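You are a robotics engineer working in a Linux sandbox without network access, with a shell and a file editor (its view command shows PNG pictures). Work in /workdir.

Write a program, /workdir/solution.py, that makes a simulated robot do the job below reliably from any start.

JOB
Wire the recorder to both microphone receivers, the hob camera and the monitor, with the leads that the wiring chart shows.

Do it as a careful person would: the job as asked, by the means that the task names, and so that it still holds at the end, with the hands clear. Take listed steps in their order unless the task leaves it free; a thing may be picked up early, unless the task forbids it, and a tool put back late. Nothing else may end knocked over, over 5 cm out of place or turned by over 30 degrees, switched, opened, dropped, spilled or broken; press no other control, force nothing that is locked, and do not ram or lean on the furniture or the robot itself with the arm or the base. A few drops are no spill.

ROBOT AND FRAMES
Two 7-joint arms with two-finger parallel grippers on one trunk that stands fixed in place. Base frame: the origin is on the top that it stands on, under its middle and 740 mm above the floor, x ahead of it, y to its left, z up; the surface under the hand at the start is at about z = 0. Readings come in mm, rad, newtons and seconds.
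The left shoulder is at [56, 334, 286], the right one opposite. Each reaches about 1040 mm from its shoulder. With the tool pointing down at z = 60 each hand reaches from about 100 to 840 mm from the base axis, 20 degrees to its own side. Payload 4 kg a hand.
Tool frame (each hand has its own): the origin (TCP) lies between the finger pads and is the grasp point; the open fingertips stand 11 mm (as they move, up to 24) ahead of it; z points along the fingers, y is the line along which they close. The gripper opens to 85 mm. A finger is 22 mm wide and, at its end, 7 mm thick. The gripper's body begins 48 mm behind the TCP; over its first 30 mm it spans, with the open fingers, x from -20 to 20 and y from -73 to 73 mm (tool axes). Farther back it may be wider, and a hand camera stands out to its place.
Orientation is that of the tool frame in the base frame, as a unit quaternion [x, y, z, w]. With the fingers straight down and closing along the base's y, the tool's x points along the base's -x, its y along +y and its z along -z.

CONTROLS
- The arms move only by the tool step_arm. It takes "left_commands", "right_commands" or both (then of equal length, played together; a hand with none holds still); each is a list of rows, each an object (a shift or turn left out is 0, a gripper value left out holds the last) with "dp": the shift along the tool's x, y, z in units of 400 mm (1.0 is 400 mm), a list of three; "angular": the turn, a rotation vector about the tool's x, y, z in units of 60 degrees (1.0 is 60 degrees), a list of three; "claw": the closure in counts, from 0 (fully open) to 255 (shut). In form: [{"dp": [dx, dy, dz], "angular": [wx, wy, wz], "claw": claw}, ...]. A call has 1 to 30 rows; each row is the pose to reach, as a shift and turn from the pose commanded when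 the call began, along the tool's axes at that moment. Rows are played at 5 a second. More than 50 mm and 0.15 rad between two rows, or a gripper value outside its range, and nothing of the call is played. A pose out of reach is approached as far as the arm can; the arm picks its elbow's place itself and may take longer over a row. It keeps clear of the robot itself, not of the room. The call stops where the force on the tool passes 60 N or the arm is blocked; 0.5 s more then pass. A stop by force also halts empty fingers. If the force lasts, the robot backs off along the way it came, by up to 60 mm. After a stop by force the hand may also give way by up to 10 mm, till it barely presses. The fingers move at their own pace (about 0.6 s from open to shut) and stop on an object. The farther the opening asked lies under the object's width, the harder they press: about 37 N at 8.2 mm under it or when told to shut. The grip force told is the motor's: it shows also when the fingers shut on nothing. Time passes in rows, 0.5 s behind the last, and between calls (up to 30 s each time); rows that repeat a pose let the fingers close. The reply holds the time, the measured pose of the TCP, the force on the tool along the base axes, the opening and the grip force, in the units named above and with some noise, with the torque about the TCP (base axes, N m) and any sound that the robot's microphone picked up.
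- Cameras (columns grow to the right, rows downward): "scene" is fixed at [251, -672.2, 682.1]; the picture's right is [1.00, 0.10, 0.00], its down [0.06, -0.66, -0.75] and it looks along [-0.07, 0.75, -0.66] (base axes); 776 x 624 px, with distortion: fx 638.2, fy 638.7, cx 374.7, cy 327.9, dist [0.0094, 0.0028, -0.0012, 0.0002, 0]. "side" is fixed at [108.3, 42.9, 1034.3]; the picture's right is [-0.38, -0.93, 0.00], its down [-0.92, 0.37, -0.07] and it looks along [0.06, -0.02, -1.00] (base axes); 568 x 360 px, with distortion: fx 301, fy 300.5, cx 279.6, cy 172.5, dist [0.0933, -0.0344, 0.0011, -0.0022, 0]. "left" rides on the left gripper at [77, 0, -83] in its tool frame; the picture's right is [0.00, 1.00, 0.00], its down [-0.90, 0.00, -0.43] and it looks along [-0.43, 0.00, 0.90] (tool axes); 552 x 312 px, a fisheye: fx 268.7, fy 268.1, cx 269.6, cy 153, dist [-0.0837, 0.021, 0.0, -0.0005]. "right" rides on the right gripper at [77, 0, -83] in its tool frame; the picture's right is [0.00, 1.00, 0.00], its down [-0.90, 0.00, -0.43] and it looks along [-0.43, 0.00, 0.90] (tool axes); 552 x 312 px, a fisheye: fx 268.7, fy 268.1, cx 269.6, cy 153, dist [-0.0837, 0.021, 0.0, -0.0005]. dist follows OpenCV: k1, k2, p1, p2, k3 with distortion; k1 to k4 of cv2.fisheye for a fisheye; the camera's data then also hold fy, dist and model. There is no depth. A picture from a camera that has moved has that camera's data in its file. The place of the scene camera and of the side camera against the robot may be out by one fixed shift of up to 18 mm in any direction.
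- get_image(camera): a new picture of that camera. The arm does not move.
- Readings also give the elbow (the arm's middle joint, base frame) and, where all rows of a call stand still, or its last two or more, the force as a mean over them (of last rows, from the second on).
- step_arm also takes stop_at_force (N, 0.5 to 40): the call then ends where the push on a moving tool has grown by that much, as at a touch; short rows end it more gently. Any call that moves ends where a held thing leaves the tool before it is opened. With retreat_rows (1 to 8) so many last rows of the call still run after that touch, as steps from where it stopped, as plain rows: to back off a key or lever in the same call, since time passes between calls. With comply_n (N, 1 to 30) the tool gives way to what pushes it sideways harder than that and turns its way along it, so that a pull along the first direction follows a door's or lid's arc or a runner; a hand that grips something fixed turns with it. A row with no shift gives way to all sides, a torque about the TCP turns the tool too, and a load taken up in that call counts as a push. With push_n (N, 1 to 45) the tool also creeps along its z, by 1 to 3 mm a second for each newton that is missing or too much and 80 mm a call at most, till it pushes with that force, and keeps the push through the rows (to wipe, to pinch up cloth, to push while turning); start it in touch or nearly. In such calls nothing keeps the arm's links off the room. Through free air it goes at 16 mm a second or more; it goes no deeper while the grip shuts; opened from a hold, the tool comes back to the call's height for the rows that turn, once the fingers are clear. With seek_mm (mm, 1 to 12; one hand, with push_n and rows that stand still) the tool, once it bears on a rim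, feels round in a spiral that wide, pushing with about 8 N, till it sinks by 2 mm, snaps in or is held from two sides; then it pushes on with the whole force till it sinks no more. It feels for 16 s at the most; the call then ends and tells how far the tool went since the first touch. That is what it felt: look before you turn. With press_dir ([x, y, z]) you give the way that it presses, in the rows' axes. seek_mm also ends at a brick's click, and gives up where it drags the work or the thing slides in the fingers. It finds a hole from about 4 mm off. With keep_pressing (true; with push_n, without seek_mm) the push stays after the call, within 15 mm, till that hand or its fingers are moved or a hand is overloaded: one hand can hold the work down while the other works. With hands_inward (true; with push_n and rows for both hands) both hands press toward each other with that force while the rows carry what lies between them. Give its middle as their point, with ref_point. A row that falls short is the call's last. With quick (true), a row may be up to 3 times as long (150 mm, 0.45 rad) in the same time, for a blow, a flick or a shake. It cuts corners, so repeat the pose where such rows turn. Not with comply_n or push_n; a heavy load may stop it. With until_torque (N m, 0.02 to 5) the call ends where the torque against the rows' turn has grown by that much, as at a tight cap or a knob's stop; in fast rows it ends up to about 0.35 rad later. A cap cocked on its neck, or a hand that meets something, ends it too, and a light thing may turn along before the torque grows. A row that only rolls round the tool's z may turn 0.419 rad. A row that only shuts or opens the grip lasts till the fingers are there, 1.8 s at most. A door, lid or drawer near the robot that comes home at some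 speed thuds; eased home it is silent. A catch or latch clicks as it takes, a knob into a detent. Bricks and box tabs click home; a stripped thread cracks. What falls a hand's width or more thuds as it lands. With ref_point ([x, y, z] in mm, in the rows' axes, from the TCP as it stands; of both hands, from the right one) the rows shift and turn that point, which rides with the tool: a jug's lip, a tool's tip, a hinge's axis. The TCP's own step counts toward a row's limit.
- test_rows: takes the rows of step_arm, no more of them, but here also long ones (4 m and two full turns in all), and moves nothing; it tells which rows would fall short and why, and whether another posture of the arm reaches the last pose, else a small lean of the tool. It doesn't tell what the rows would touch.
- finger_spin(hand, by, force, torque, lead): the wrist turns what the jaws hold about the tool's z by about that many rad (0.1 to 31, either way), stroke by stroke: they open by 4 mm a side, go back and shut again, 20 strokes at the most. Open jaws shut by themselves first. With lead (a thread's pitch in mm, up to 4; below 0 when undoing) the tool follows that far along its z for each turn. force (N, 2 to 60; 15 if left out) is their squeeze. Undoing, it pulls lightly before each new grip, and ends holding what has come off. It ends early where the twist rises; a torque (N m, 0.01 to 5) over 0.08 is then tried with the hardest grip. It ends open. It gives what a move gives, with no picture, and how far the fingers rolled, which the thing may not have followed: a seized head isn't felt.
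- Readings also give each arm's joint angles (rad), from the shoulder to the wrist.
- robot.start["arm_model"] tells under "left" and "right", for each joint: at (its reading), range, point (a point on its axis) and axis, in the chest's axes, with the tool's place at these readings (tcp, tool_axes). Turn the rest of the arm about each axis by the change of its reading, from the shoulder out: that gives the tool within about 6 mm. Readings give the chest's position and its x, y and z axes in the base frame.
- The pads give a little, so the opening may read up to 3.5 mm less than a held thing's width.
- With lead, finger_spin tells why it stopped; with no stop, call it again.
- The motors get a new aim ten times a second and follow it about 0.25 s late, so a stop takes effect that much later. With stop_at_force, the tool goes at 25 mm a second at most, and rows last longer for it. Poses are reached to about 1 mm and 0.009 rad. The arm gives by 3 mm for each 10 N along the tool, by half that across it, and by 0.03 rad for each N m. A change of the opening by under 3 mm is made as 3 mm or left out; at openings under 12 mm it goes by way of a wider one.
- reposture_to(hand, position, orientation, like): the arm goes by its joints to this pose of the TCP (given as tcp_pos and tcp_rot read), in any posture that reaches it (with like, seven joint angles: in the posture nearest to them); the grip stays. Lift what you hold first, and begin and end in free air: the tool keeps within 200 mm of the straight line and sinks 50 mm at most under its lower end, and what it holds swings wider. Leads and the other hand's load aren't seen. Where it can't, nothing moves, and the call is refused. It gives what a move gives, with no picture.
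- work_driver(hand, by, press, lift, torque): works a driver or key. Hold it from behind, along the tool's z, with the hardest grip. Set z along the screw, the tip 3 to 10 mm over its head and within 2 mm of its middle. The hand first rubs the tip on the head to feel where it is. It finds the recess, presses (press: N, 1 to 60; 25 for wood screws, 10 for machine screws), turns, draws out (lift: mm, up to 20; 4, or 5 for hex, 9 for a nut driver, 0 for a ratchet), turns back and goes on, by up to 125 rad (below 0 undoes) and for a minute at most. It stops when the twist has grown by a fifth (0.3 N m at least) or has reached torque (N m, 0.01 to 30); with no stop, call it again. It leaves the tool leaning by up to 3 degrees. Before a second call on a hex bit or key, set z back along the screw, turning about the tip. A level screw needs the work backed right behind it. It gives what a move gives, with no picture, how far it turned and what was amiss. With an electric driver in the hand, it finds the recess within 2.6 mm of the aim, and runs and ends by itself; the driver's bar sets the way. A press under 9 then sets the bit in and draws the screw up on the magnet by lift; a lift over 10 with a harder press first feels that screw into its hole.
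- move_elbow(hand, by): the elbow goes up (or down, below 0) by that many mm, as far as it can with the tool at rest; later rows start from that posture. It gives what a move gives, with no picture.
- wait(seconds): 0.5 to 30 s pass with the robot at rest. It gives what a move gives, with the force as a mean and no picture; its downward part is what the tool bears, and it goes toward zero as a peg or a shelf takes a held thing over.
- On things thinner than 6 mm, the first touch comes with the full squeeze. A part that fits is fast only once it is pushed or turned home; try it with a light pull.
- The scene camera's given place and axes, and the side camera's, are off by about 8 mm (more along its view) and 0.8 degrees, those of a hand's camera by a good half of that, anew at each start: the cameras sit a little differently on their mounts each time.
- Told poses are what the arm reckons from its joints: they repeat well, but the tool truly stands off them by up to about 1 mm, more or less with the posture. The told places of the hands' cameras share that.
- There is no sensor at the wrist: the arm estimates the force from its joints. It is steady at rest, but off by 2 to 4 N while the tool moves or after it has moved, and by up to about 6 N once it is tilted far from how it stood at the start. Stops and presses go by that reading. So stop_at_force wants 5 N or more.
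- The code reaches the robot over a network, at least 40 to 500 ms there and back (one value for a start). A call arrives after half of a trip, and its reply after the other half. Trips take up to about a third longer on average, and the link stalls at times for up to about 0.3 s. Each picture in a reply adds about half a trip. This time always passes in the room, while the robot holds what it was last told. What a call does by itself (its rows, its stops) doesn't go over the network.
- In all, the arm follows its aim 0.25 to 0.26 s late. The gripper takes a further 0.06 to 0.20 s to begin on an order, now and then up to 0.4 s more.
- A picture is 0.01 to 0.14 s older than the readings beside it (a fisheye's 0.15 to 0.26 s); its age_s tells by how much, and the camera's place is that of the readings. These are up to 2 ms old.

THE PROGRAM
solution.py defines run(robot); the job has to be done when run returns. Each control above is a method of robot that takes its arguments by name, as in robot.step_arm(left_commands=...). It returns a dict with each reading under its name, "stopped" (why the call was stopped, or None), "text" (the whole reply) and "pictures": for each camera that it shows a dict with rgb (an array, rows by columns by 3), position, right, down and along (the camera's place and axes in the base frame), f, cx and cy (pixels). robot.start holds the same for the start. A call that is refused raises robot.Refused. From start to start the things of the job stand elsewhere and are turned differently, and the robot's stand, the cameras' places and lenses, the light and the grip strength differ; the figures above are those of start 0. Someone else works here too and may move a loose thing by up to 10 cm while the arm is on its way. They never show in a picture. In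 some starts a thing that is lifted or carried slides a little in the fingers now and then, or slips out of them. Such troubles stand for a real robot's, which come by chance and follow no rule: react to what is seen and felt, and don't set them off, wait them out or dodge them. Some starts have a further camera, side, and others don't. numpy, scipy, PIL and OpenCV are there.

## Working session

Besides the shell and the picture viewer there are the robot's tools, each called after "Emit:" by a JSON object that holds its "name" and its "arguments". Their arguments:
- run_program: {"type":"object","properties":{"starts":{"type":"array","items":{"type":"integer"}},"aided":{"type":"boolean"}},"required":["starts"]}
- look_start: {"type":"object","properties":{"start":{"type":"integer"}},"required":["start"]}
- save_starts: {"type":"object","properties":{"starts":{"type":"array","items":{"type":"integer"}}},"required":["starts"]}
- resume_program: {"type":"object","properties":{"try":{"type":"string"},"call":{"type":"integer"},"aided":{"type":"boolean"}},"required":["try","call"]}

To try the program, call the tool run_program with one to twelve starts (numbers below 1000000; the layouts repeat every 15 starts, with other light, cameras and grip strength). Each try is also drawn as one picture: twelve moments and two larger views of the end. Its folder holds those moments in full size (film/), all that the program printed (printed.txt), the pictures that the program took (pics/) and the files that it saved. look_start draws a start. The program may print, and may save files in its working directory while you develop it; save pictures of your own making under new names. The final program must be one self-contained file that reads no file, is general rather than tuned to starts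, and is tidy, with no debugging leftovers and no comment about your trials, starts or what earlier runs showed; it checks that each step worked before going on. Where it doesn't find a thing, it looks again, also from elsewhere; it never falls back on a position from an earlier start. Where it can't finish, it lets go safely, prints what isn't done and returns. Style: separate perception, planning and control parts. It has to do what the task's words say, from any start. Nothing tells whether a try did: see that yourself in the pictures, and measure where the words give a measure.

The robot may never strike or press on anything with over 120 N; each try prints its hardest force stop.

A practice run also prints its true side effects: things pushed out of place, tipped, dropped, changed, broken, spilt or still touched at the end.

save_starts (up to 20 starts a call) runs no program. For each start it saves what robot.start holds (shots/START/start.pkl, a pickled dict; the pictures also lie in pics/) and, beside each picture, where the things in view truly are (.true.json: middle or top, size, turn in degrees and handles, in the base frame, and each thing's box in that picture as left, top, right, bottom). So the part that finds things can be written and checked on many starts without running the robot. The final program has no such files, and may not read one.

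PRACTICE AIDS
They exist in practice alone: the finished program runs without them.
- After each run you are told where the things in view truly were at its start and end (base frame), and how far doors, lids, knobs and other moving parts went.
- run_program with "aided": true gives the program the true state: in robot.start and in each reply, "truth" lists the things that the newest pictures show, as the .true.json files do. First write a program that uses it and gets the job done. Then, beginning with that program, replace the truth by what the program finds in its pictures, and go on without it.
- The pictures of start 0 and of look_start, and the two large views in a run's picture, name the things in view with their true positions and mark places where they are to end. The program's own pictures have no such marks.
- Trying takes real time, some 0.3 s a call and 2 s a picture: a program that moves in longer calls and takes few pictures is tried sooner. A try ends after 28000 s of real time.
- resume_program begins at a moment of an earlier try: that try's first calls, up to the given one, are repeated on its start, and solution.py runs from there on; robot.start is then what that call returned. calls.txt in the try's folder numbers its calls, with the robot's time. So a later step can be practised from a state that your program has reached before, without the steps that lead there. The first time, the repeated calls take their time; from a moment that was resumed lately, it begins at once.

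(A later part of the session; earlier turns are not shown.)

```bash
cd /workdir && cat src/4_control.py && cat src/5_job.py
```

```text
# ======================================================================================
# Control
# ======================================================================================

class Link:
    """The line to the robot, with its latest readings."""

    def __init__(self, robot):
        self.robot = robot
        self.reading = robot.start
        self.snaps = 0          # how often a plug was heard to go home

    def ask(self, name, **arguments):
        try:
            return getattr(self.robot, name)(**arguments)
        except self.robot.Refused as refusal:
            raise Setback(f"{name} was refused: {refusal}") from refusal

    def act(self, name, **arguments):
        self.reading = self.ask(name, **arguments)
        self.snaps += "snap" in str(self.reading.get("heard"))
        return self.reading


class Hand:
    """One arm with its gripper and camera."""
    CLAW_COUNTS = ((0, 22, 38.4, 85.3), (255, 190, 140, 0))

    def __init__(self, link, side):
        self.link = link
        self.side = side
        self.camera = Camera(link.reading["pictures"][side], self.pose)

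    def _read(self, name):
        return np.array(self.link.reading[f"{self.side}_{name}"], float)

    @property
    def pose(self):
        return frame(self._read("tcp_pos"), Rotation.from_quat(self._read("tcp_rot")).as_matrix())

    @property
    def posture(self):
        return self._read("joint angles")

    @property
    def width(self):
        return float(self._read("width"))

    @property
    def force(self):
        return self._read("wrist_force")

    def picture(self):
        self.link.act("wait", seconds=0.5)
        return Picture(self.link.ask("get_image", camera=self.side)["pictures"][self.side]["rgb"], self.camera, self.pose)

    def _rows(self, poses, stride):
        """Rows of step_arm that pass through the poses, at most stride mm apart."""
        origin, rows = inverse(self.pose), []
        for last, pose in zip([self.pose, *poses], poses):
            distance, angle = separation(last, pose)
            count = max(1, int(np.ceil(max(distance / stride, angle / 0.12))))
            for share in np.arange(1, count + 1) / count:
                step = origin @ blend(last, pose, share)
                spin = Rotation.from_matrix(step[:3, :3]).as_rotvec()
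                rows.append({"dp": (step[:3, 3] / 400).tolist(), "angular": (spin / rad(60)).tolist()})
        return rows

    def _step(self, rows, **options):
        return self.link.act("step_arm", **{f"{self.side}_commands": rows}, **options)

    def can_glide(self, poses):
        rows = self._rows(poses, np.inf)[:30]
        return "fall short" not in self.link.ask("test_rows", **{f"{self.side}_commands": rows})["text"]

    def glide(self, poses, stride=35):
        """Moves the tool through the poses on straight lines and makes sure that it arrived."""
        poses = list(poses)
        while poses:
            count = max(n for n in range(1, len(poses) + 1) if n == 1 or len(self._rows(poses[:n], stride)) < 30)
            rows = self._rows(poses[:count], stride)
            stopped = self._step(rows + rows[-1:])["stopped"]
            distance, angle = separation(self.pose, poses[count - 1])
            if stopped or distance > 5 or angle > 0.06:
                raise Setback(f"the {self.side} hand did not arrive ({stopped or f'{distance:.0f} mm short'})")
            poses = poses[count:]

    def nudge(self, offset):
        """Shifts the pose that the tool aims at, whatever holds the tool back."""
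        self._step([{"dp": (self.pose[:3, :3].T @ offset / 400).tolist()}] * 3)

    def feel(self, pose, force):
        """Moves slowly toward the pose until something pushes back; tells whether it did."""
        return bool(self._step(self._rows([pose], 10), stop_at_force=force)["stopped"])

    def push(self, direction, force, rows, **options):
        """Pushes along a direction of the base frame without following any rows."""
        way = self.pose[:3, :3].T @ direction
        return self._step([{}] * rows, push_n=force, press_dir=way.tolist(), **options)

    def open_to(self, width):
        """Sets the opening; 0 shuts the fingers on whatever is between them."""
        self._step([{"claw": int(round(np.interp(width, *self.CLAW_COUNTS)))}] * 2)

    def repose(self, arm, way):
        """Goes through the postures by the joints, in stretches short enough to keep to the planned line."""
        for posture in way:
            count = int(np.ceil(np.abs(posture - self.posture).max() / 0.7))
            for like in np.linspace(self.posture, posture, count + 1)[1:]:
                pose = arm.pose(like)
                stopped = self.link.act("reposture_to", hand=self.side, position=pose[:3, 3].tolist(), like=like.tolist(),
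                                        orientation=Rotation.from_matrix(pose[:3, :3]).as_quat().tolist())["stopped"]
                if stopped or separation(self.pose, pose)[0] > 15:
                    raise Setback(f"the {self.side} arm did not arrive ({stopped or 'out of reach'})")


class Arms:
    """Moves one arm at a time through free air, with the other parked at its own side."""

    def __init__(self, robot):
        self.link = Link(robot)
        self.hands = {side: Hand(self.link, side) for side in SIDES}
        self.models = {side: ArmModel(robot.start, side) for side in SIDES}
        self.room = Room(self.models)
        self.router = Router(self.room)
        self.parked = set()

    def rise(self):
        """Lifts both hands off their starting places, up and away from the chart."""
        for hand in self.hands.values():
            x, _, z = hand.pose[:3, 3]
            hand.glide([shift(min(0, 380 - x), 0, max(0, 400 - z)) @ hand.pose], stride=45)
            hand.open_to(TRAVEL_OPENING)

    def _obstacle(self, side):
        return self.room.arm_blocks(side, self.hands[side].posture)

    def _travel(self, side, posture):
        hand = self.hands[side]
        hand.repose(self.models[side], self.router.route(side, hand.posture, posture, self._obstacle(opposite(side))))

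    def park(self, side):
        if side in self.parked:
            return
        x, y, _ = self.models[side].base
        forward, heading = grid((0, 120), rad(np.arange(0, 360, 30)))
        poses = shift(x + forward, y + np.sign(y) * 330, 400) @ pointing_down(heading, 0)
        posture = self.router.best_posture(side, self.hands[side].posture, poses, np.zeros(len(poses)),
                                           self._obstacle(opposite(side)))[1]
        if posture is None:
            raise Setback(f"no place to park the {side} arm")
        self._travel(side, posture)
        self.parked.add(side)

    def go(self, side, posture):
        self.park(opposite(side))
        self.parked.discard(side)
        self._travel(side, posture)
        return self.hands[side]

    def starts(self):
        """Each arm's posture, with what it costs to change over to that arm."""
        return {side: (hand.posture, self.change_cost(side)) for side, hand in self.hands.items()}

    def change_cost(self, side):
        return 1.0 if side in self.parked and opposite(side) not in self.parked else 0.0

    def look(self, poses, costs, sides=SIDES):
        """Takes a picture from the best of the tool poses that an arm can reach, or gives None."""
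        options = [(*self.router.best_posture(side, self.hands[side].posture, poses, costs + self.change_cost(side),
                                              self.room.parked(opposite(side))), side) for side in sides]
        _, posture, side = min(options, key=lambda option: option[0])
        return None if posture is None else self.go(side, posture).picture()


class Handling:
    """Carries out a move with one hand, which already hovers over its spot."""

    def __init__(self, hand, move):
        self.hand = hand
        self.move = move
        self.path = move.path

    def take(self):
        """Feels its way down to the table, shuts the fingers and makes sure of what they hold."""
        hand, move = self.hand, self.move
        hand.open_to(move.opening)
        if not hand.can_glide(self.path[:GRASP + 1]):
            raise Setback("the hand can't reach the grasp")
        hand.glide(self.path[:ABOVE + 1], stride=25)
        hand.feel(shift(z=-5) @ self.path[GRASP], force=6)
        height = hand.pose[2, 3] - self.path[GRASP][2, 3]
        if height > 4:
            raise Setback(f"the fingers met something {height:.0f} mm over the table")
        hand.glide([shift(z=height + 1.2) @ self.path[GRASP]])
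        hand.open_to(0)
        self.path = shift(z=hand.pose[2, 3] - self.path[GRASP][2, 3]) @ self.path
        self.check_hold()

    def check_hold(self):
        if not -2.5 < self.hand.width - self.move.width < 1.8:
            raise Setback(f"the fingers hold {self.hand.width:.1f} mm instead of {self.move.width:.1f} mm")

    def carry(self, end):
        self.hand.glide(self.path[GRASP + 1:end], stride=22)
        self.check_hold()

    def lay_down(self):
        self.carry(-1)
        self.hand.feel(self.path[-1], force=7)

    def plug_in(self, socket):
        """Brings the plug to the socket's mouth, feels it in and pushes it home; tells whether it snapped."""
        hand, home, inward = self.hand, self.path[-1], socket.pose[:3, 0]
        self.carry(-1)
        hand.picture()
        snaps = hand.link.snaps

        def short():
            return (home[:3, 3] - hand.pose[:3, 3]) @ inward

        hand.feel(shift(*(3 * inward)) @ home, force=7)
        print("   touch", round(short(), 1))
        if hand.link.snaps == snaps and short() > socket.shape.tip_length - 8:
            hand.push(inward, 25, 10, seek_mm=5)
            print("   seek", round(short(), 1), (hand.pose[:3, 3] - home[:3, 3]).round(1), hand.link.snaps - snaps)
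        if hand.link.snaps == snaps and short() < socket.shape.tip_length - 2:
            hand.push(inward, 28, 10)
            print("   push", round(short(), 1), (hand.pose[:3, 3] - home[:3, 3]).round(1), hand.link.snaps - snaps)
        self.ease(inward)
        print("   eased", (hand.pose[:3, 3] - home[:3, 3]).round(1), hand.force)
        if hand.link.snaps == snaps and short() > 2:
            raise Setback(f"the plug stopped {short():.0f} mm short of home")

    def ease(self, inward):
        """Takes back the push, so that the hand doesn't spring forward when it lets go."""
        for _ in range(4):
            push = -self.hand.force @ inward
            if push < 7:
                break
            self.hand.nudge(-inward * 0.2 * (push - 3))

    def let_go(self):
        self.hand.open_to(self.move.width + 12)

    def withdraw(self):
        """Lifts the open hand clear: first straight up, then also away from the devices."""
        clear = shift(z=25) @ self.hand.pose
        self.hand.glide([clear, shift(-15 if self.move.socket else 0, 0, max(125 - clear[2, 3], 25)) @ clear])


# ======================================================================================
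# The job
# ======================================================================================

class Survey:
    """Finds and names the sockets, calibrates the hand cameras on them and reads the chart."""

    def __init__(self, arms):
        self.arms = arms
        self.pictures = []
        self.sightings = []

    def _look(self, side, target, heading, distance):
        picture = self.arms.look(*views(target, heading, 35, distance), sides=(side,))
        if picture:
            self.pictures.append(picture)
            self.sightings += find_plates(picture)

    def find_sockets(self):
        for side, y, distance in (("right", -170, 300), ("left", 170, 300), ("left", 500, 300), ("right", -500, 300),
                                  ("right", -80, 240), ("right", 120, 240), ("left", 350, 240), ("left", 650, 240)):
            self._look(side, (320, y, SOCKET_HEIGHT), 0, distance)
            sockets = name_sockets(locate_sockets(self.sightings))
            if sockets:
                self.arms.room.set_devices(sockets)
                return sockets
        raise Setback("the sockets were not all found")

    def calibrate(self, side, sockets):
        """Looks at the sockets within the arm's reach from both sides and from the front."""
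        base = self.arms.models[side].base
        places = np.array([socket.pose[:3, 3] for socket in sockets.values()])
        middle = places.mean(axis=0)
        middle[1] = np.clip((middle[1] + base[1]) / 2, places[:, 1].min() + 100, places[:, 1].max() - 100)
        for heading, distance in ((35, 230), (0, 210), (-35, 230))[::1 if side == "left" else -1]:
            self._look(side, middle, heading, distance)

    def read_chart(self, sockets):
        x, y, _ = sockets["CAM"].pose[:3, 3]
        for beside, distance in ((0, 450), (150, 430), (-150, 430), (0, 560)):
            picture = self.arms.look(*views((x + 280, y + beside, 200), 0, 65, distance))
            colours = picture and read_chart(picture)
            if colours:
                return dict(zip(colours, CHART_ROWS))
        raise Setback("the wiring chart could not be read")

    def run(self):
        """Gives the sockets by name, and the names of each lead's two sockets by its colour."""
        sockets = self.find_sockets()
        self.calibrate("left", sockets)
        leads = self.read_chart(sockets)
        self.calibrate("right", sockets)
        sockets = name_sockets(locate_sockets(self.sightings)) or sockets
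        self.arms.room.set_devices(sockets)
        measure_ground(self.pictures, sockets)
        return sockets, leads


class Wiring:
    """Plugs in one lead after the other, looking at the table anew before every move."""
    MOVES_FOR_A_LEAD = 12

    def __init__(self, arms, sockets, leads):
        self.arms = arms
        self.sockets = sockets
        self.leads = leads
        self.table = Table(sockets, {colour: sockets[names[0]].shape for colour, names in leads.items()})
        self.planner = MovePlanner(arms.room, self.table, sockets)
        self.seated = set()

    def open_sockets(self, colour):
        return [name for name in self.leads[colour] if name not in self.seated]

    def take_in(self, picture):
        return self.table.update(picture, [self.sockets[name] for name in self.seated])

    def find_plugs(self, colour):
        """Looks down on the table where the lead's plugs were last seen, and then from elsewhere."""
        known = [plug.place[1] for plug in self.table.loose(colour)]
        y = np.mean(known or [self.sockets[self.leads[colour][1]].pose[1, 3]])
        found = []
        for x, beside in ((190, 0), (190, 200), (190, -200), (110, 0), (260, 0), (190, 400), (190, -400)):
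            picture = self.arms.look(*views((self.table.front - 320 + x, y + beside, 0), 0, 0, 400))
            found += self.take_in(picture) if picture else []
            plugs = [plug for plug in self.table.loose(colour) if plug in found]
            if len(plugs) >= len(self.open_sockets(colour)):
                break
        if not plugs:
            raise Setback(f"no loose {colour} plug was found")
        return plugs

    def plan(self, colour):
        """Chooses a move, brings the hand over its spot, and settles the move from a close look."""
        names = self.open_sockets(colour)
        move = self.planner.best_move(self.find_plugs(colour), names, self.seated, self.arms.starts())
        if move is None:
            raise Setback(f"no way to take a {colour} plug")
        print("plan", describe(move))
        hand = self.arms.go(move.side, move.posture)
        self.take_in(hand.picture())
        plugs = [plug for plug in self.table.loose(colour) if np.linalg.norm(plug.place - move.plug.place) < 25]
        settled = self.planner.best_move(plugs, names, self.seated, {move.side: (hand.posture, 0)}, near=move.spot)
        if settled is None or settled.cost > move.cost + 2.5:
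            self.planner.failed.append(move.path[GRASP])
            raise Setback("the close look showed things otherwise")
        print("  ->", describe(settled))
        return settled

    def carry_out(self, move):
        handling = Handling(self.arms.hands[move.side], move)
        try:
            handling.take()
            if move.socket:
                handling.plug_in(self.sockets[move.socket])
                self.seated.add(move.socket)
                self.table.plugs.remove(move.plug)
            else:
                handling.lay_down()
        except Setback:
            self.planner.failed.append(move.path[GRASP])
            raise
        finally:
            handling.let_go()
            handling.withdraw()
            handling.hand.picture()

    def wire(self, colour):
        for _ in range(self.MOVES_FOR_A_LEAD):
            if not self.open_sockets(colour):
                return
            try:
                self.carry_out(self.plan(colour))
            except Setback as setback:
                print(f"{colour} lead: {setback}")

    def run(self):
        first, second, *rest = self.leads
        self.find_plugs(first)
        self.find_plugs(second)
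        receivers = sorted((first, second), key=lambda colour: -max((plug.place[0] for plug in self.table.loose(colour)), default=0))
        for colour in receivers + rest:
            self.wire(colour)


def run(robot):
    arms = Arms(robot)
    arms.rise()
    sockets, leads = Survey(arms).run()
    wiring = Wiring(arms, sockets, leads)
    wiring.run()
    for side in SIDES:
        arms.park(side)
    print("Not plugged in:", sorted(set(sockets) - wiring.seated))
```

```bash
cd /workdir && cat src/2_perception.py src/2b_plugs.py
```

```text
# ======================================================================================
# Perception: pictures, sockets and the chart
# ======================================================================================

class Camera:
    """A hand's fisheye camera. Its mount and its colour cast are refined during the survey."""

    def __init__(self, shot, tool):
        left, _, right = np.linalg.svd(np.array([shot["right"], shot["down"], shot["along"]], float).T)
        self.told_mount = self.mount = inverse(tool) @ frame(shot["position"], left @ right)
        self.focus = np.array([shot["f"], shot.get("fy", shot["f"])], float)
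        self.middle = np.array([shot["cx"], shot["cy"]], float)
        self.lens = np.array(shot["dist"][:4], float)
        self.ground = np.zeros(2)       # the chroma of the table top


class Picture:
    """A picture of a hand's camera, with the pose that the tool had."""

    def __init__(self, rgb, camera, tool):
        self.rgb = np.asarray(rgb, np.float32)
        self.camera = camera
        self.tool = tool

    @property
    def pose(self):
        return self.tool @ self.camera.mount

    @property
    def eye(self):
        return self.pose[:3, 3]

    def seen(self, points):
        return (np.asarray(points, float) - self.eye) @ self.pose[:3, :3]

    def project(self, points):
        seen = self.seen(points)
        off_axis = np.hypot(seen[..., 0], seen[..., 1]) + 1e-9
        angle = np.arctan2(off_axis, seen[..., 2])
        bent = angle * np.polyval([*self.camera.lens[::-1], 1], angle ** 2)
        return seen[..., :2] * (bent / off_axis)[..., None] * self.camera.focus + self.camera.middle

    def shows(self, points):
        """Whether the points fall into the part of the picture that neither the rim nor the fingers hide."""
        column, row = np.moveaxis(self.project(points) - self.camera.middle, -1, 0)
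        return (np.hypot(column, row) < 262) & (row > 3 - self.camera.middle[1]) & (row < 32)

    def sample(self, points, image=None):
        """The image's values at a two-dimensional array of points."""
        pixels = self.project(points).astype(np.float32)
        return cv2.remap(self.rgb if image is None else image, pixels, None, cv2.INTER_LINEAR)


def chroma(rgb):
    logs = np.log(rgb + 6)
    return np.stack([logs[..., 0] - logs[..., 1], logs[..., 2] - logs[..., 1]], axis=-1)


def tint(rgb, ground, colour):
    """How fully each pixel has the colour: 0 on the ground, about 1 on a thing of that colour."""
    full = np.array(COLOURS[colour], np.float32)
    change = chroma(rgb) - np.float32(ground)
    along, across = change @ full, np.abs(change @ np.array([-full[1], full[0]]))
    return np.clip((along - 0.8 * across) / (full @ full), 0, 1.2)


def upright_plane(x, ys, zs):
    """Points of a plane that faces the robot, with a row for each height."""
    return np.stack(np.broadcast_arrays(x, np.asarray(ys)[None, :], np.asarray(zs)[:, None]), axis=-1)


def level_plane(xs, ys, z):
    return np.stack(np.broadcast_arrays(np.asarray(xs)[:, None], np.asarray(ys)[None, :], z), axis=-1)


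@dataclass
class Sighting:
    """A socket's plate, seen in one picture along a ray of the camera's frame."""
    picture: Picture
    ray: np.ndarray
    shape: PlugShape
    score: float

    @property
    def direction(self):
        return self.picture.pose[:3, :3] @ self.ray

    @property
    def point(self):
        eye, direction = self.picture.eye, self.direction
        return eye + direction * (SOCKET_HEIGHT - eye[2]) / direction[2]

    @property
    def sharpness(self):
        """Pixels for each mm of the plate's face, roughly."""
        return self.picture.camera.focus[0] * self.direction[0] / np.linalg.norm(self.point - self.picture.eye)


@dataclass
class Socket:
    """Its pose lies in the middle of its mouth, with x pointing into it."""
    shape: PlugShape
    pose: np.ndarray
    sightings: list

    def face(self, ys, zs):
        """The device's face round the socket, from the best picture of it; zs count from the socket."""
        picture = max(self.sightings, key=lambda sighting: sighting.sharpness).picture
        return picture.sample(place(self.pose, upright_plane(0, ys, zs)))


def plate_pattern(shape):
    z, y = np.mgrid[-12:12.01:0.25, -17:17.01:0.25]
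    hole = np.hypot(y, z) < 3.9 if shape.round else (np.abs(y) < 7.7) & (np.abs(z) < 2.9)
    plate = (np.abs(y) < PLATE[0] / 2) & (np.abs(z) < PLATE[1] / 2) & ~hole
    return ndimage.gaussian_filter(plate.astype(np.float32), 4)[::4, ::4].copy()


def peak_offset(three):
    return 0.5 * (three[0] - three[2]) / min(three[0] - 2 * three[1] + three[2], -1e-6)


def find_plates(picture):
    """Finds the sockets' plates by unrolling the picture onto upright planes at a range of distances."""
    grey = picture.rgb.min(axis=2)
    ys, zs = picture.eye[1] + np.arange(-330, 331), SOCKET_HEIGHT + np.arange(-20, 21)
    patterns = {shape: plate_pattern(shape) for shape in (JACK, VIDEO)}
    found = []
    for x in np.arange(240, 421, 8):
        plane = picture.sample(upright_plane(x, ys, zs), grey)
        for shape, pattern in patterns.items():
            match = cv2.matchTemplate(plane, pattern, cv2.TM_CCOEFF_NORMED)
            peaks = (match > 0.87) & (match == ndimage.maximum_filter(match, 9))
            for row, column in np.argwhere(peaks[1:-1, 1:-1]) + 1:
                near = match[row - 1:row + 2, column - 1:column + 2]
                point = np.array([x, ys[column + 17] + peak_offset(near[1]), zs[row + 12] + peak_offset(near[:, 1])])
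                if picture.shows(point + [0, 0, 12]):
                    found.append(Sighting(picture, unit(picture.seen(point)), shape, match[row, column]))
    best = []
    for sighting in sorted(found, key=lambda sighting: -sighting.score):
        if all(np.linalg.norm(sighting.point - other.point) > 25 for other in best):
            best.append(sighting)
    return best


def group_sightings(sightings):
    """Sorts the sightings into sockets, from the robot's left to its right."""
    groups = []
    for sighting in sorted(sightings, key=lambda sighting: abs(sighting.direction[1])):
        apart = [abs(sighting.point[1] - group[0].point[1]) for group in groups]
        if min(apart, default=np.inf) > 36:
            groups.append([sighting])
        elif min(apart) < 15:
            groups[int(np.argmin(apart))].append(sighting)
    return sorted(groups, key=lambda group: -group[0].point[1])


def adjust_bundle(groups):
    """Finds the sockets' places and the cameras' mounts that best explain all sightings together."""
    sightings = [sighting for group in groups for sighting in group]
    pictures = list(dict.fromkeys(sighting.picture for sighting in sightings))
    cameras = list(dict.fromkeys(picture.camera for picture in pictures))
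    of_socket = np.repeat(np.arange(len(groups)), [len(group) for group in groups])
    of_picture = [pictures.index(sighting.picture) for sighting in sightings]
    of_camera = [cameras.index(picture.camera) for picture in pictures]
    tools, rays = np.array([picture.tool for picture in pictures]), np.array([sighting.ray for sighting in sightings])
    first_places = np.array([group[0].point[:2] for group in groups])
    ends = np.cumsum([6 * len(cameras), 3 * len(pictures), 2 * len(groups)])

    def unpack(values):
        errors, sags, moves = np.split(values, ends[:2])
        mounts = [camera.told_mount @ small_move(error * [5, 5, 5, 0.008, 0.008, 0.008])
                  for camera, error in zip(cameras, errors.reshape(-1, 6))]
        return np.array(mounts), 0.4 * sags.reshape(-1, 3), first_places + moves.reshape(-1, 2)

    def row_line(places):
        return np.polyfit(places[:, 1], places[:, 0], 1) if len(places) > 1 else np.array([0, places[0, 0]])

    def misfit(values):
        mounts, sags, places = unpack(values)
        views = inverse(shift(*sags.T) @ tools @ mounts[of_camera])[of_picture]
        points = np.column_stack([places, np.full(len(places), SOCKET_HEIGHT)])[of_socket]
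        off_ray = (unit(place(views, points[:, None])[:, 0]) - rays) / 0.001
        off_row = (places[:, 0] - np.polyval(row_line(places), places[:, 1])) / 0.5
        return np.concatenate([off_ray.ravel(), off_row, values[:ends[1]]])

    values = optimize.least_squares(misfit, np.zeros(ends[2])).x
    mounts, _, places = unpack(optimize.least_squares(misfit, values, loss="soft_l1", f_scale=2).x)
    for camera, mount in zip(cameras, mounts):
        camera.mount = mount
    heading = -np.arctan(row_line(places)[0])
    return [Socket(max(group, key=lambda sighting: sighting.sharpness).shape,
                   shift(x, y, SOCKET_HEIGHT) @ turn("z", heading), group) for (x, y), group in zip(places, groups)]


def locate_sockets(sightings):
    """The sockets from left to right; the second round groups the sightings with the mounts already corrected."""
    sockets = []
    for _ in range(2 if sightings else 0):
        sockets = adjust_bundle(group_sightings(sightings))
    return sockets


def band_redness(socket):
    """The receivers carry a coloured name band under the socket: red for CHEF, blue for HOST."""
    band = chroma(socket.face(np.arange(-34, 35), np.arange(-37, -23)))
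    return np.median(band[..., 0] - band[..., 1])


def label_width(socket):
    """How wide the lettering over the socket is: OUT on the camera, IN on the monitor."""
    ys = np.arange(-24, 25)
    label = socket.face(ys, np.arange(14, 25)).min(axis=2)
    ink = np.maximum(label - np.mean(np.percentile(label, (20, 97))), 0).sum(axis=0)
    return np.sqrt((ink * ys ** 2).sum() / ink.sum())


def name_sockets(sockets):
    """Tells which socket is which, or gives None while the row is not complete."""
    shapes = [shape for _, shape in RECORDER_SOCKETS]
    for first in range(len(sockets) - 3):
        four = sockets[first:first + 4]
        steps = -np.diff([socket.pose[1, 3] for socket in four])
        if [socket.shape for socket in four] != shapes or np.abs(steps - SOCKET_PITCH).max() > 6:
            continue
        others = sockets[:first] + sockets[first + 4:]
        receivers = sorted((socket for socket in others if socket.shape is JACK), key=band_redness)
        screens = sorted((socket for socket in others if socket.shape is VIDEO), key=label_width)
        if len(receivers) == len(screens) == 2:
            names = [name for name, _ in RECORDER_SOCKETS] + ["HOST", "CHEF", "MONITOR", "CAMERA"]
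            return dict(zip(names, four + receivers + screens))
    return None


def measure_ground(pictures, sockets):
    """Gives each camera the chroma that the table in front of the devices has in its pictures."""
    x, y, _ = np.mean([socket.pose[:3, 3] for socket in sockets.values()], axis=0)
    table = level_plane(x - np.arange(15, 160, 4), y + np.arange(-300, 301, 4), 0)
    for camera in {picture.camera for picture in pictures}:
        samples = [picture.sample(table)[picture.shows(table)] for picture in pictures if picture.camera is camera]
        camera.ground = np.median(chroma(np.concatenate(samples)), axis=0)


def read_chart(picture):
    """The colours of the chart's four bars from the top down, or None where it doesn't show them."""
    ys, zs = picture.eye[1] + np.arange(-600, 601, 2), np.arange(40, 420, 2)
    sheet = picture.sample(upright_plane(600, ys, zs))
    white = sheet.min(axis=2)
    paper = np.median(chroma(sheet[white >= np.percentile(white, 96)]), axis=0)
    bars = []
    for colour in COLOURS:
        _, _, boxes, middles = cv2.connectedComponentsWithStats(np.uint8(tint(sheet, paper, colour) > 0.35))
        bars.append([(row, column, colour) for (_, _, width, _, area), (column, row) in zip(boxes[1:], middles[1:])
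                     if 35 < width < 120 and 2 < area / width < 14])
    for four in itertools.product(*bars):
        rows, columns, colours = zip(*sorted(four, reverse=True))
        if np.ptp(columns) < 25 and np.ptp(np.diff(rows)) < 8 and np.ptp(rows) > 40:
            return colours
    return None


# ======================================================================================
# Perception: plugs and cables
# ======================================================================================

CABLE_STEP = 5


@dataclass(eq=False)
class Plug:
    """A plug that lies on the table, with points along its cable from the sleeve on."""
    colour: str
    shape: PlugShape
    pose: np.ndarray
    cable: np.ndarray

    @property
    def place(self):
        return self.pose[:2, 3]


def body_corners(shape):
    if shape.round:
        angles = np.arange(16) * np.pi / 8
        ring = np.column_stack([np.cos(angles), np.sin(angles)])
    else:
        ring = np.column_stack(grid((-1, 1), (-1, 1)))
    return np.array([(x, y * shape.width / 2, z * shape.height / 2) for x in (-BODY_HALF, BODY_HALF) for y, z in ring])


def depth_in_outline(picture, shape, pose, pixels):
    """How many pixels inside the outline of a plug's body each of the pixels lies."""
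    corners = picture.project(place(pose, body_corners(shape)))
    hull = corners[cv2.convexHull(np.float32(corners), returnPoints=False)[:, 0]]
    inward = unit((np.roll(hull, -1, axis=0) - hull) @ np.array([[0, 1], [-1, 0]]))
    return (pixels @ inward.T - (hull * inward).sum(axis=1)).min(axis=1)


def pixels_round(picture, shape, pose, margin):
    """The pixels of a plug's body and of a rim round it, margin mm wide."""
    scale = picture.camera.focus[0] / np.linalg.norm(pose[:3, 3] - picture.eye)
    column, row = np.round(picture.project(pose[:3, 3])).astype(int)
    reach = int(scale * (BODY_HALF + 8 + margin)) + 2
    rows, columns = picture.rgb.shape[:2]
    pixels = np.column_stack(grid(np.arange(max(column - reach, 0), min(column + reach, columns)),
                                  np.arange(max(row - reach, 0), min(row + reach, rows))))
    return pixels[depth_in_outline(picture, shape, pose, pixels) > -margin * scale - 1], scale


def fit_body(picture, strength, shape, pose, moved):
    """Fits a plug's body to an image of its colour; moved(values) is the change of pose for three values.

    Gives the pose and the share of the colour's contrast that stays unexplained.
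    """
    unexplained = np.inf
    for margin in (7, 4):
        pixels, scale = pixels_round(picture, shape, pose, margin)
        if len(pixels) < 40:
            return pose, np.inf
        seen = strength[pixels[:, 1], pixels[:, 0]]
        level = max(np.percentile(seen, 85), 0.5)

        def misfit(values):
            depth = depth_in_outline(picture, shape, pose @ moved(values[:3]), pixels)
            drawn = 0.5 + 0.5 * np.tanh((depth + values[3]) / 1.3)
            return np.r_[drawn - np.minimum(seen / level, 1), 0.02 * values[:3], 2 * (values[3] + 0.3)]

        result = optimize.least_squares(misfit, np.zeros(4), max_nfev=15, ftol=1e-3)
        pose = pose @ moved(result.x[:3])
        unexplained = np.sqrt(np.mean(result.fun[:-4] ** 2))
    return pose, unexplained


def on_table(values):
    return shift(values[0], values[1]) @ turn("z", values[2] / BODY_HALF)


def tail_evidence(picture, strength, pose):
    """How much the back of the pose looks like a plug's back: a black sleeve, then coloured cable."""
    sleeve = place(pose, level_plane(-BODY_HALF - np.arange(4, 9), (-1, 0, 1), 1))
    ground = place(pose, level_plane(np.arange(-20, 21, 5), (-18, 18), -5))
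    darkness = 1 - picture.sample(sleeve).mean() / np.percentile(picture.sample(ground).mean(axis=2), 75)
    fan = place(pose @ shift(-BODY_HALF - RELIEF) @ turn("z", rad(np.arange(-40, 41, 8))),
                [(-distance, 0, -1) for distance in range(3, 16, 2)])
    return darkness + picture.sample(fan, strength).mean(axis=1).max()


class Table:
    """What lies on the table, as the latest pictures showed it: the loose plugs, and a map of each colour's cable."""
    CELL = 1.5

    def __init__(self, sockets, shapes):
        """shapes tells the kind of plug for each colour."""
        self.shapes = shapes
        places = np.array([socket.pose[:2, 3] for socket in sockets.values()])
        self.front = places[:, 0].min()
        self.corner = np.array([-60, places[:, 1].min() - 230])
        self.xs = np.arange(self.corner[0], self.front + 60, self.CELL)
        self.ys = np.arange(self.corner[1], places[:, 1].max() + 230, self.CELL)
        self.plane = level_plane(self.xs, self.ys, 3)
        self.cables = {colour: np.zeros(self.plane.shape[:2], np.float32) for colour in shapes}
        self.open_ground = np.ones(self.plane.shape[:2], bool)
        for socket in sockets.values():
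            behind, beside, _ = np.moveaxis(place(inverse(socket.pose), self.plane), -1, 0)
            self.open_ground &= (behind < -1) | (np.abs(beside) > 44)
        self.plugs = []

    def loose(self, colour):
        return [plug for plug in self.plugs if plug.colour == colour]

    def update(self, picture, seated):
        """Takes in what the picture shows; seated holds the sockets that have a plug in them."""
        visible = picture.shows(self.plane) & (np.linalg.norm(self.plane - picture.eye, axis=2) < 1.7 * picture.eye[2])
        strength = {colour: tint(picture.rgb, picture.camera.ground, colour) for colour in self.shapes}

        def blank(shape, pose):
            pixels = pixels_round(picture, shape, pose, 2)[0]
            for image in strength.values():
                image[pixels[:, 1], pixels[:, 0]] = 0

        for socket in seated:
            blank(socket.shape, socket.pose @ shift(-BODY_HALF))
        inside = ndimage.binary_erosion(visible, iterations=8)
        fresh = [plug for colour in self.shapes for plug in self._find_plugs(picture, strength[colour], colour, inside)]
        unseen = [plug for plug in self.plugs if self.value(inside, plug.place) < 0.5
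                  and all(np.linalg.norm(plug.place - other.place) > 20 for other in fresh if other.colour == plug.colour)]
        self.plugs = [plug for colour in self.shapes for plug in [p for p in fresh + unseen if p.colour == colour][:2]]
        for plug in self.plugs:
            blank(plug.shape, plug.pose)
        for colour, image in strength.items():
            self.cables[colour][visible] = (picture.sample(self.plane, image) * self.open_ground)[visible]
        for plug in self.plugs:
            start = plug.pose @ shift(-BODY_HALF - RELIEF) @ turn("z", np.pi)
            plug.cable = self._trace(plug.colour, start[:2, 3], heading_of(start))
        return fresh

    def _find_plugs(self, picture, strength, colour, visible):
        """The plugs of one colour, the best seen first: thick patches of it that fit the shape of a plug."""
        shape = self.shapes[colour]
        from_above = picture.sample(level_plane(self.xs, self.ys, shape.height / 2), strength) * self.open_ground
        thick = ndimage.gaussian_filter(ndimage.minimum_filter(ndimage.gaussian_filter(from_above, 0.7), 5), 4)
        peaks = (thick > 0.17) & (thick == ndimage.maximum_filter(thick, 11)) & visible
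        fits = []
        for row, column in np.argwhere(peaks)[np.argsort(-thick[peaks])][:6]:
            starts = shift(self.xs[row], self.ys[column], shape.height / 2) @ turn("z", rad([0, 60, 120]))
            pose, unexplained = min((fit_body(picture, strength, shape, start, on_table) for start in starts),
                                    key=lambda fit: fit[1])
            ways = [pose, pose @ turn("z", np.pi)]
            evidence = [tail_evidence(picture, strength, way) for way in ways]
            if unexplained < 0.27 and max(evidence) > 0.5:
                fits.append((unexplained, ways[int(np.argmax(evidence))]))
        plugs = []
        for _, pose in sorted(fits, key=lambda fit: fit[0]):
            if all(np.linalg.norm(plug.place - pose[:2, 3]) > 13 for plug in plugs):
                plugs.append(Plug(colour, shape, pose, np.zeros((0, 2))))
        return plugs[:2]

    def value(self, image, points):
        """A map's values at points of the table."""
        cells = ((points[..., :2] - self.corner) / self.CELL).reshape(-1, 2).T
        values = ndimage.map_coordinates(image, cells, output=float, order=1, mode="nearest")
        return values.reshape(points.shape[:-1])

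    def _trace(self, colour, point, heading):
        """Follows a cable from a point on it, across short gaps, for as long as it is seen."""
        points, unseen = [point], 0
        bends = rad(np.arange(-36, 37, 4))
        while len(points) * CABLE_STEP < 300 and unseen < 3:
            ways = np.column_stack([np.cos(heading + bends), np.sin(heading + bends)])
            ahead = points[-1] + ways[:, None] * np.arange(3, 13, 1.5)[:, None]
            seen = self.value(self.cables[colour], ahead).mean(axis=1)
            best = np.argmax(seen - 0.1 * np.abs(bends))
            unseen = unseen + 1 if seen[best] < 0.15 else 0
            heading += bends[best]
            points.append(points[-1] + CABLE_STEP * ways[best])
        return np.array(points[:len(points) - unseen])

    def cable_distance(self, without=None):
        """A map of the distance from the nearest cable, leaving out the traced cable of one plug."""
        taken = {colour: np.uint8(image > 0.36) for colour, image in self.cables.items()}
        if without is not None:
            line = np.vstack([without.place, without.cable])
            cv2.polylines(taken[without.colour], [np.int32(np.round((line - self.corner) / self.CELL))[:, ::-1]], False, 0, 7)
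        return ndimage.distance_transform_edt(sum(taken.values()) == 0) * self.CELL
```

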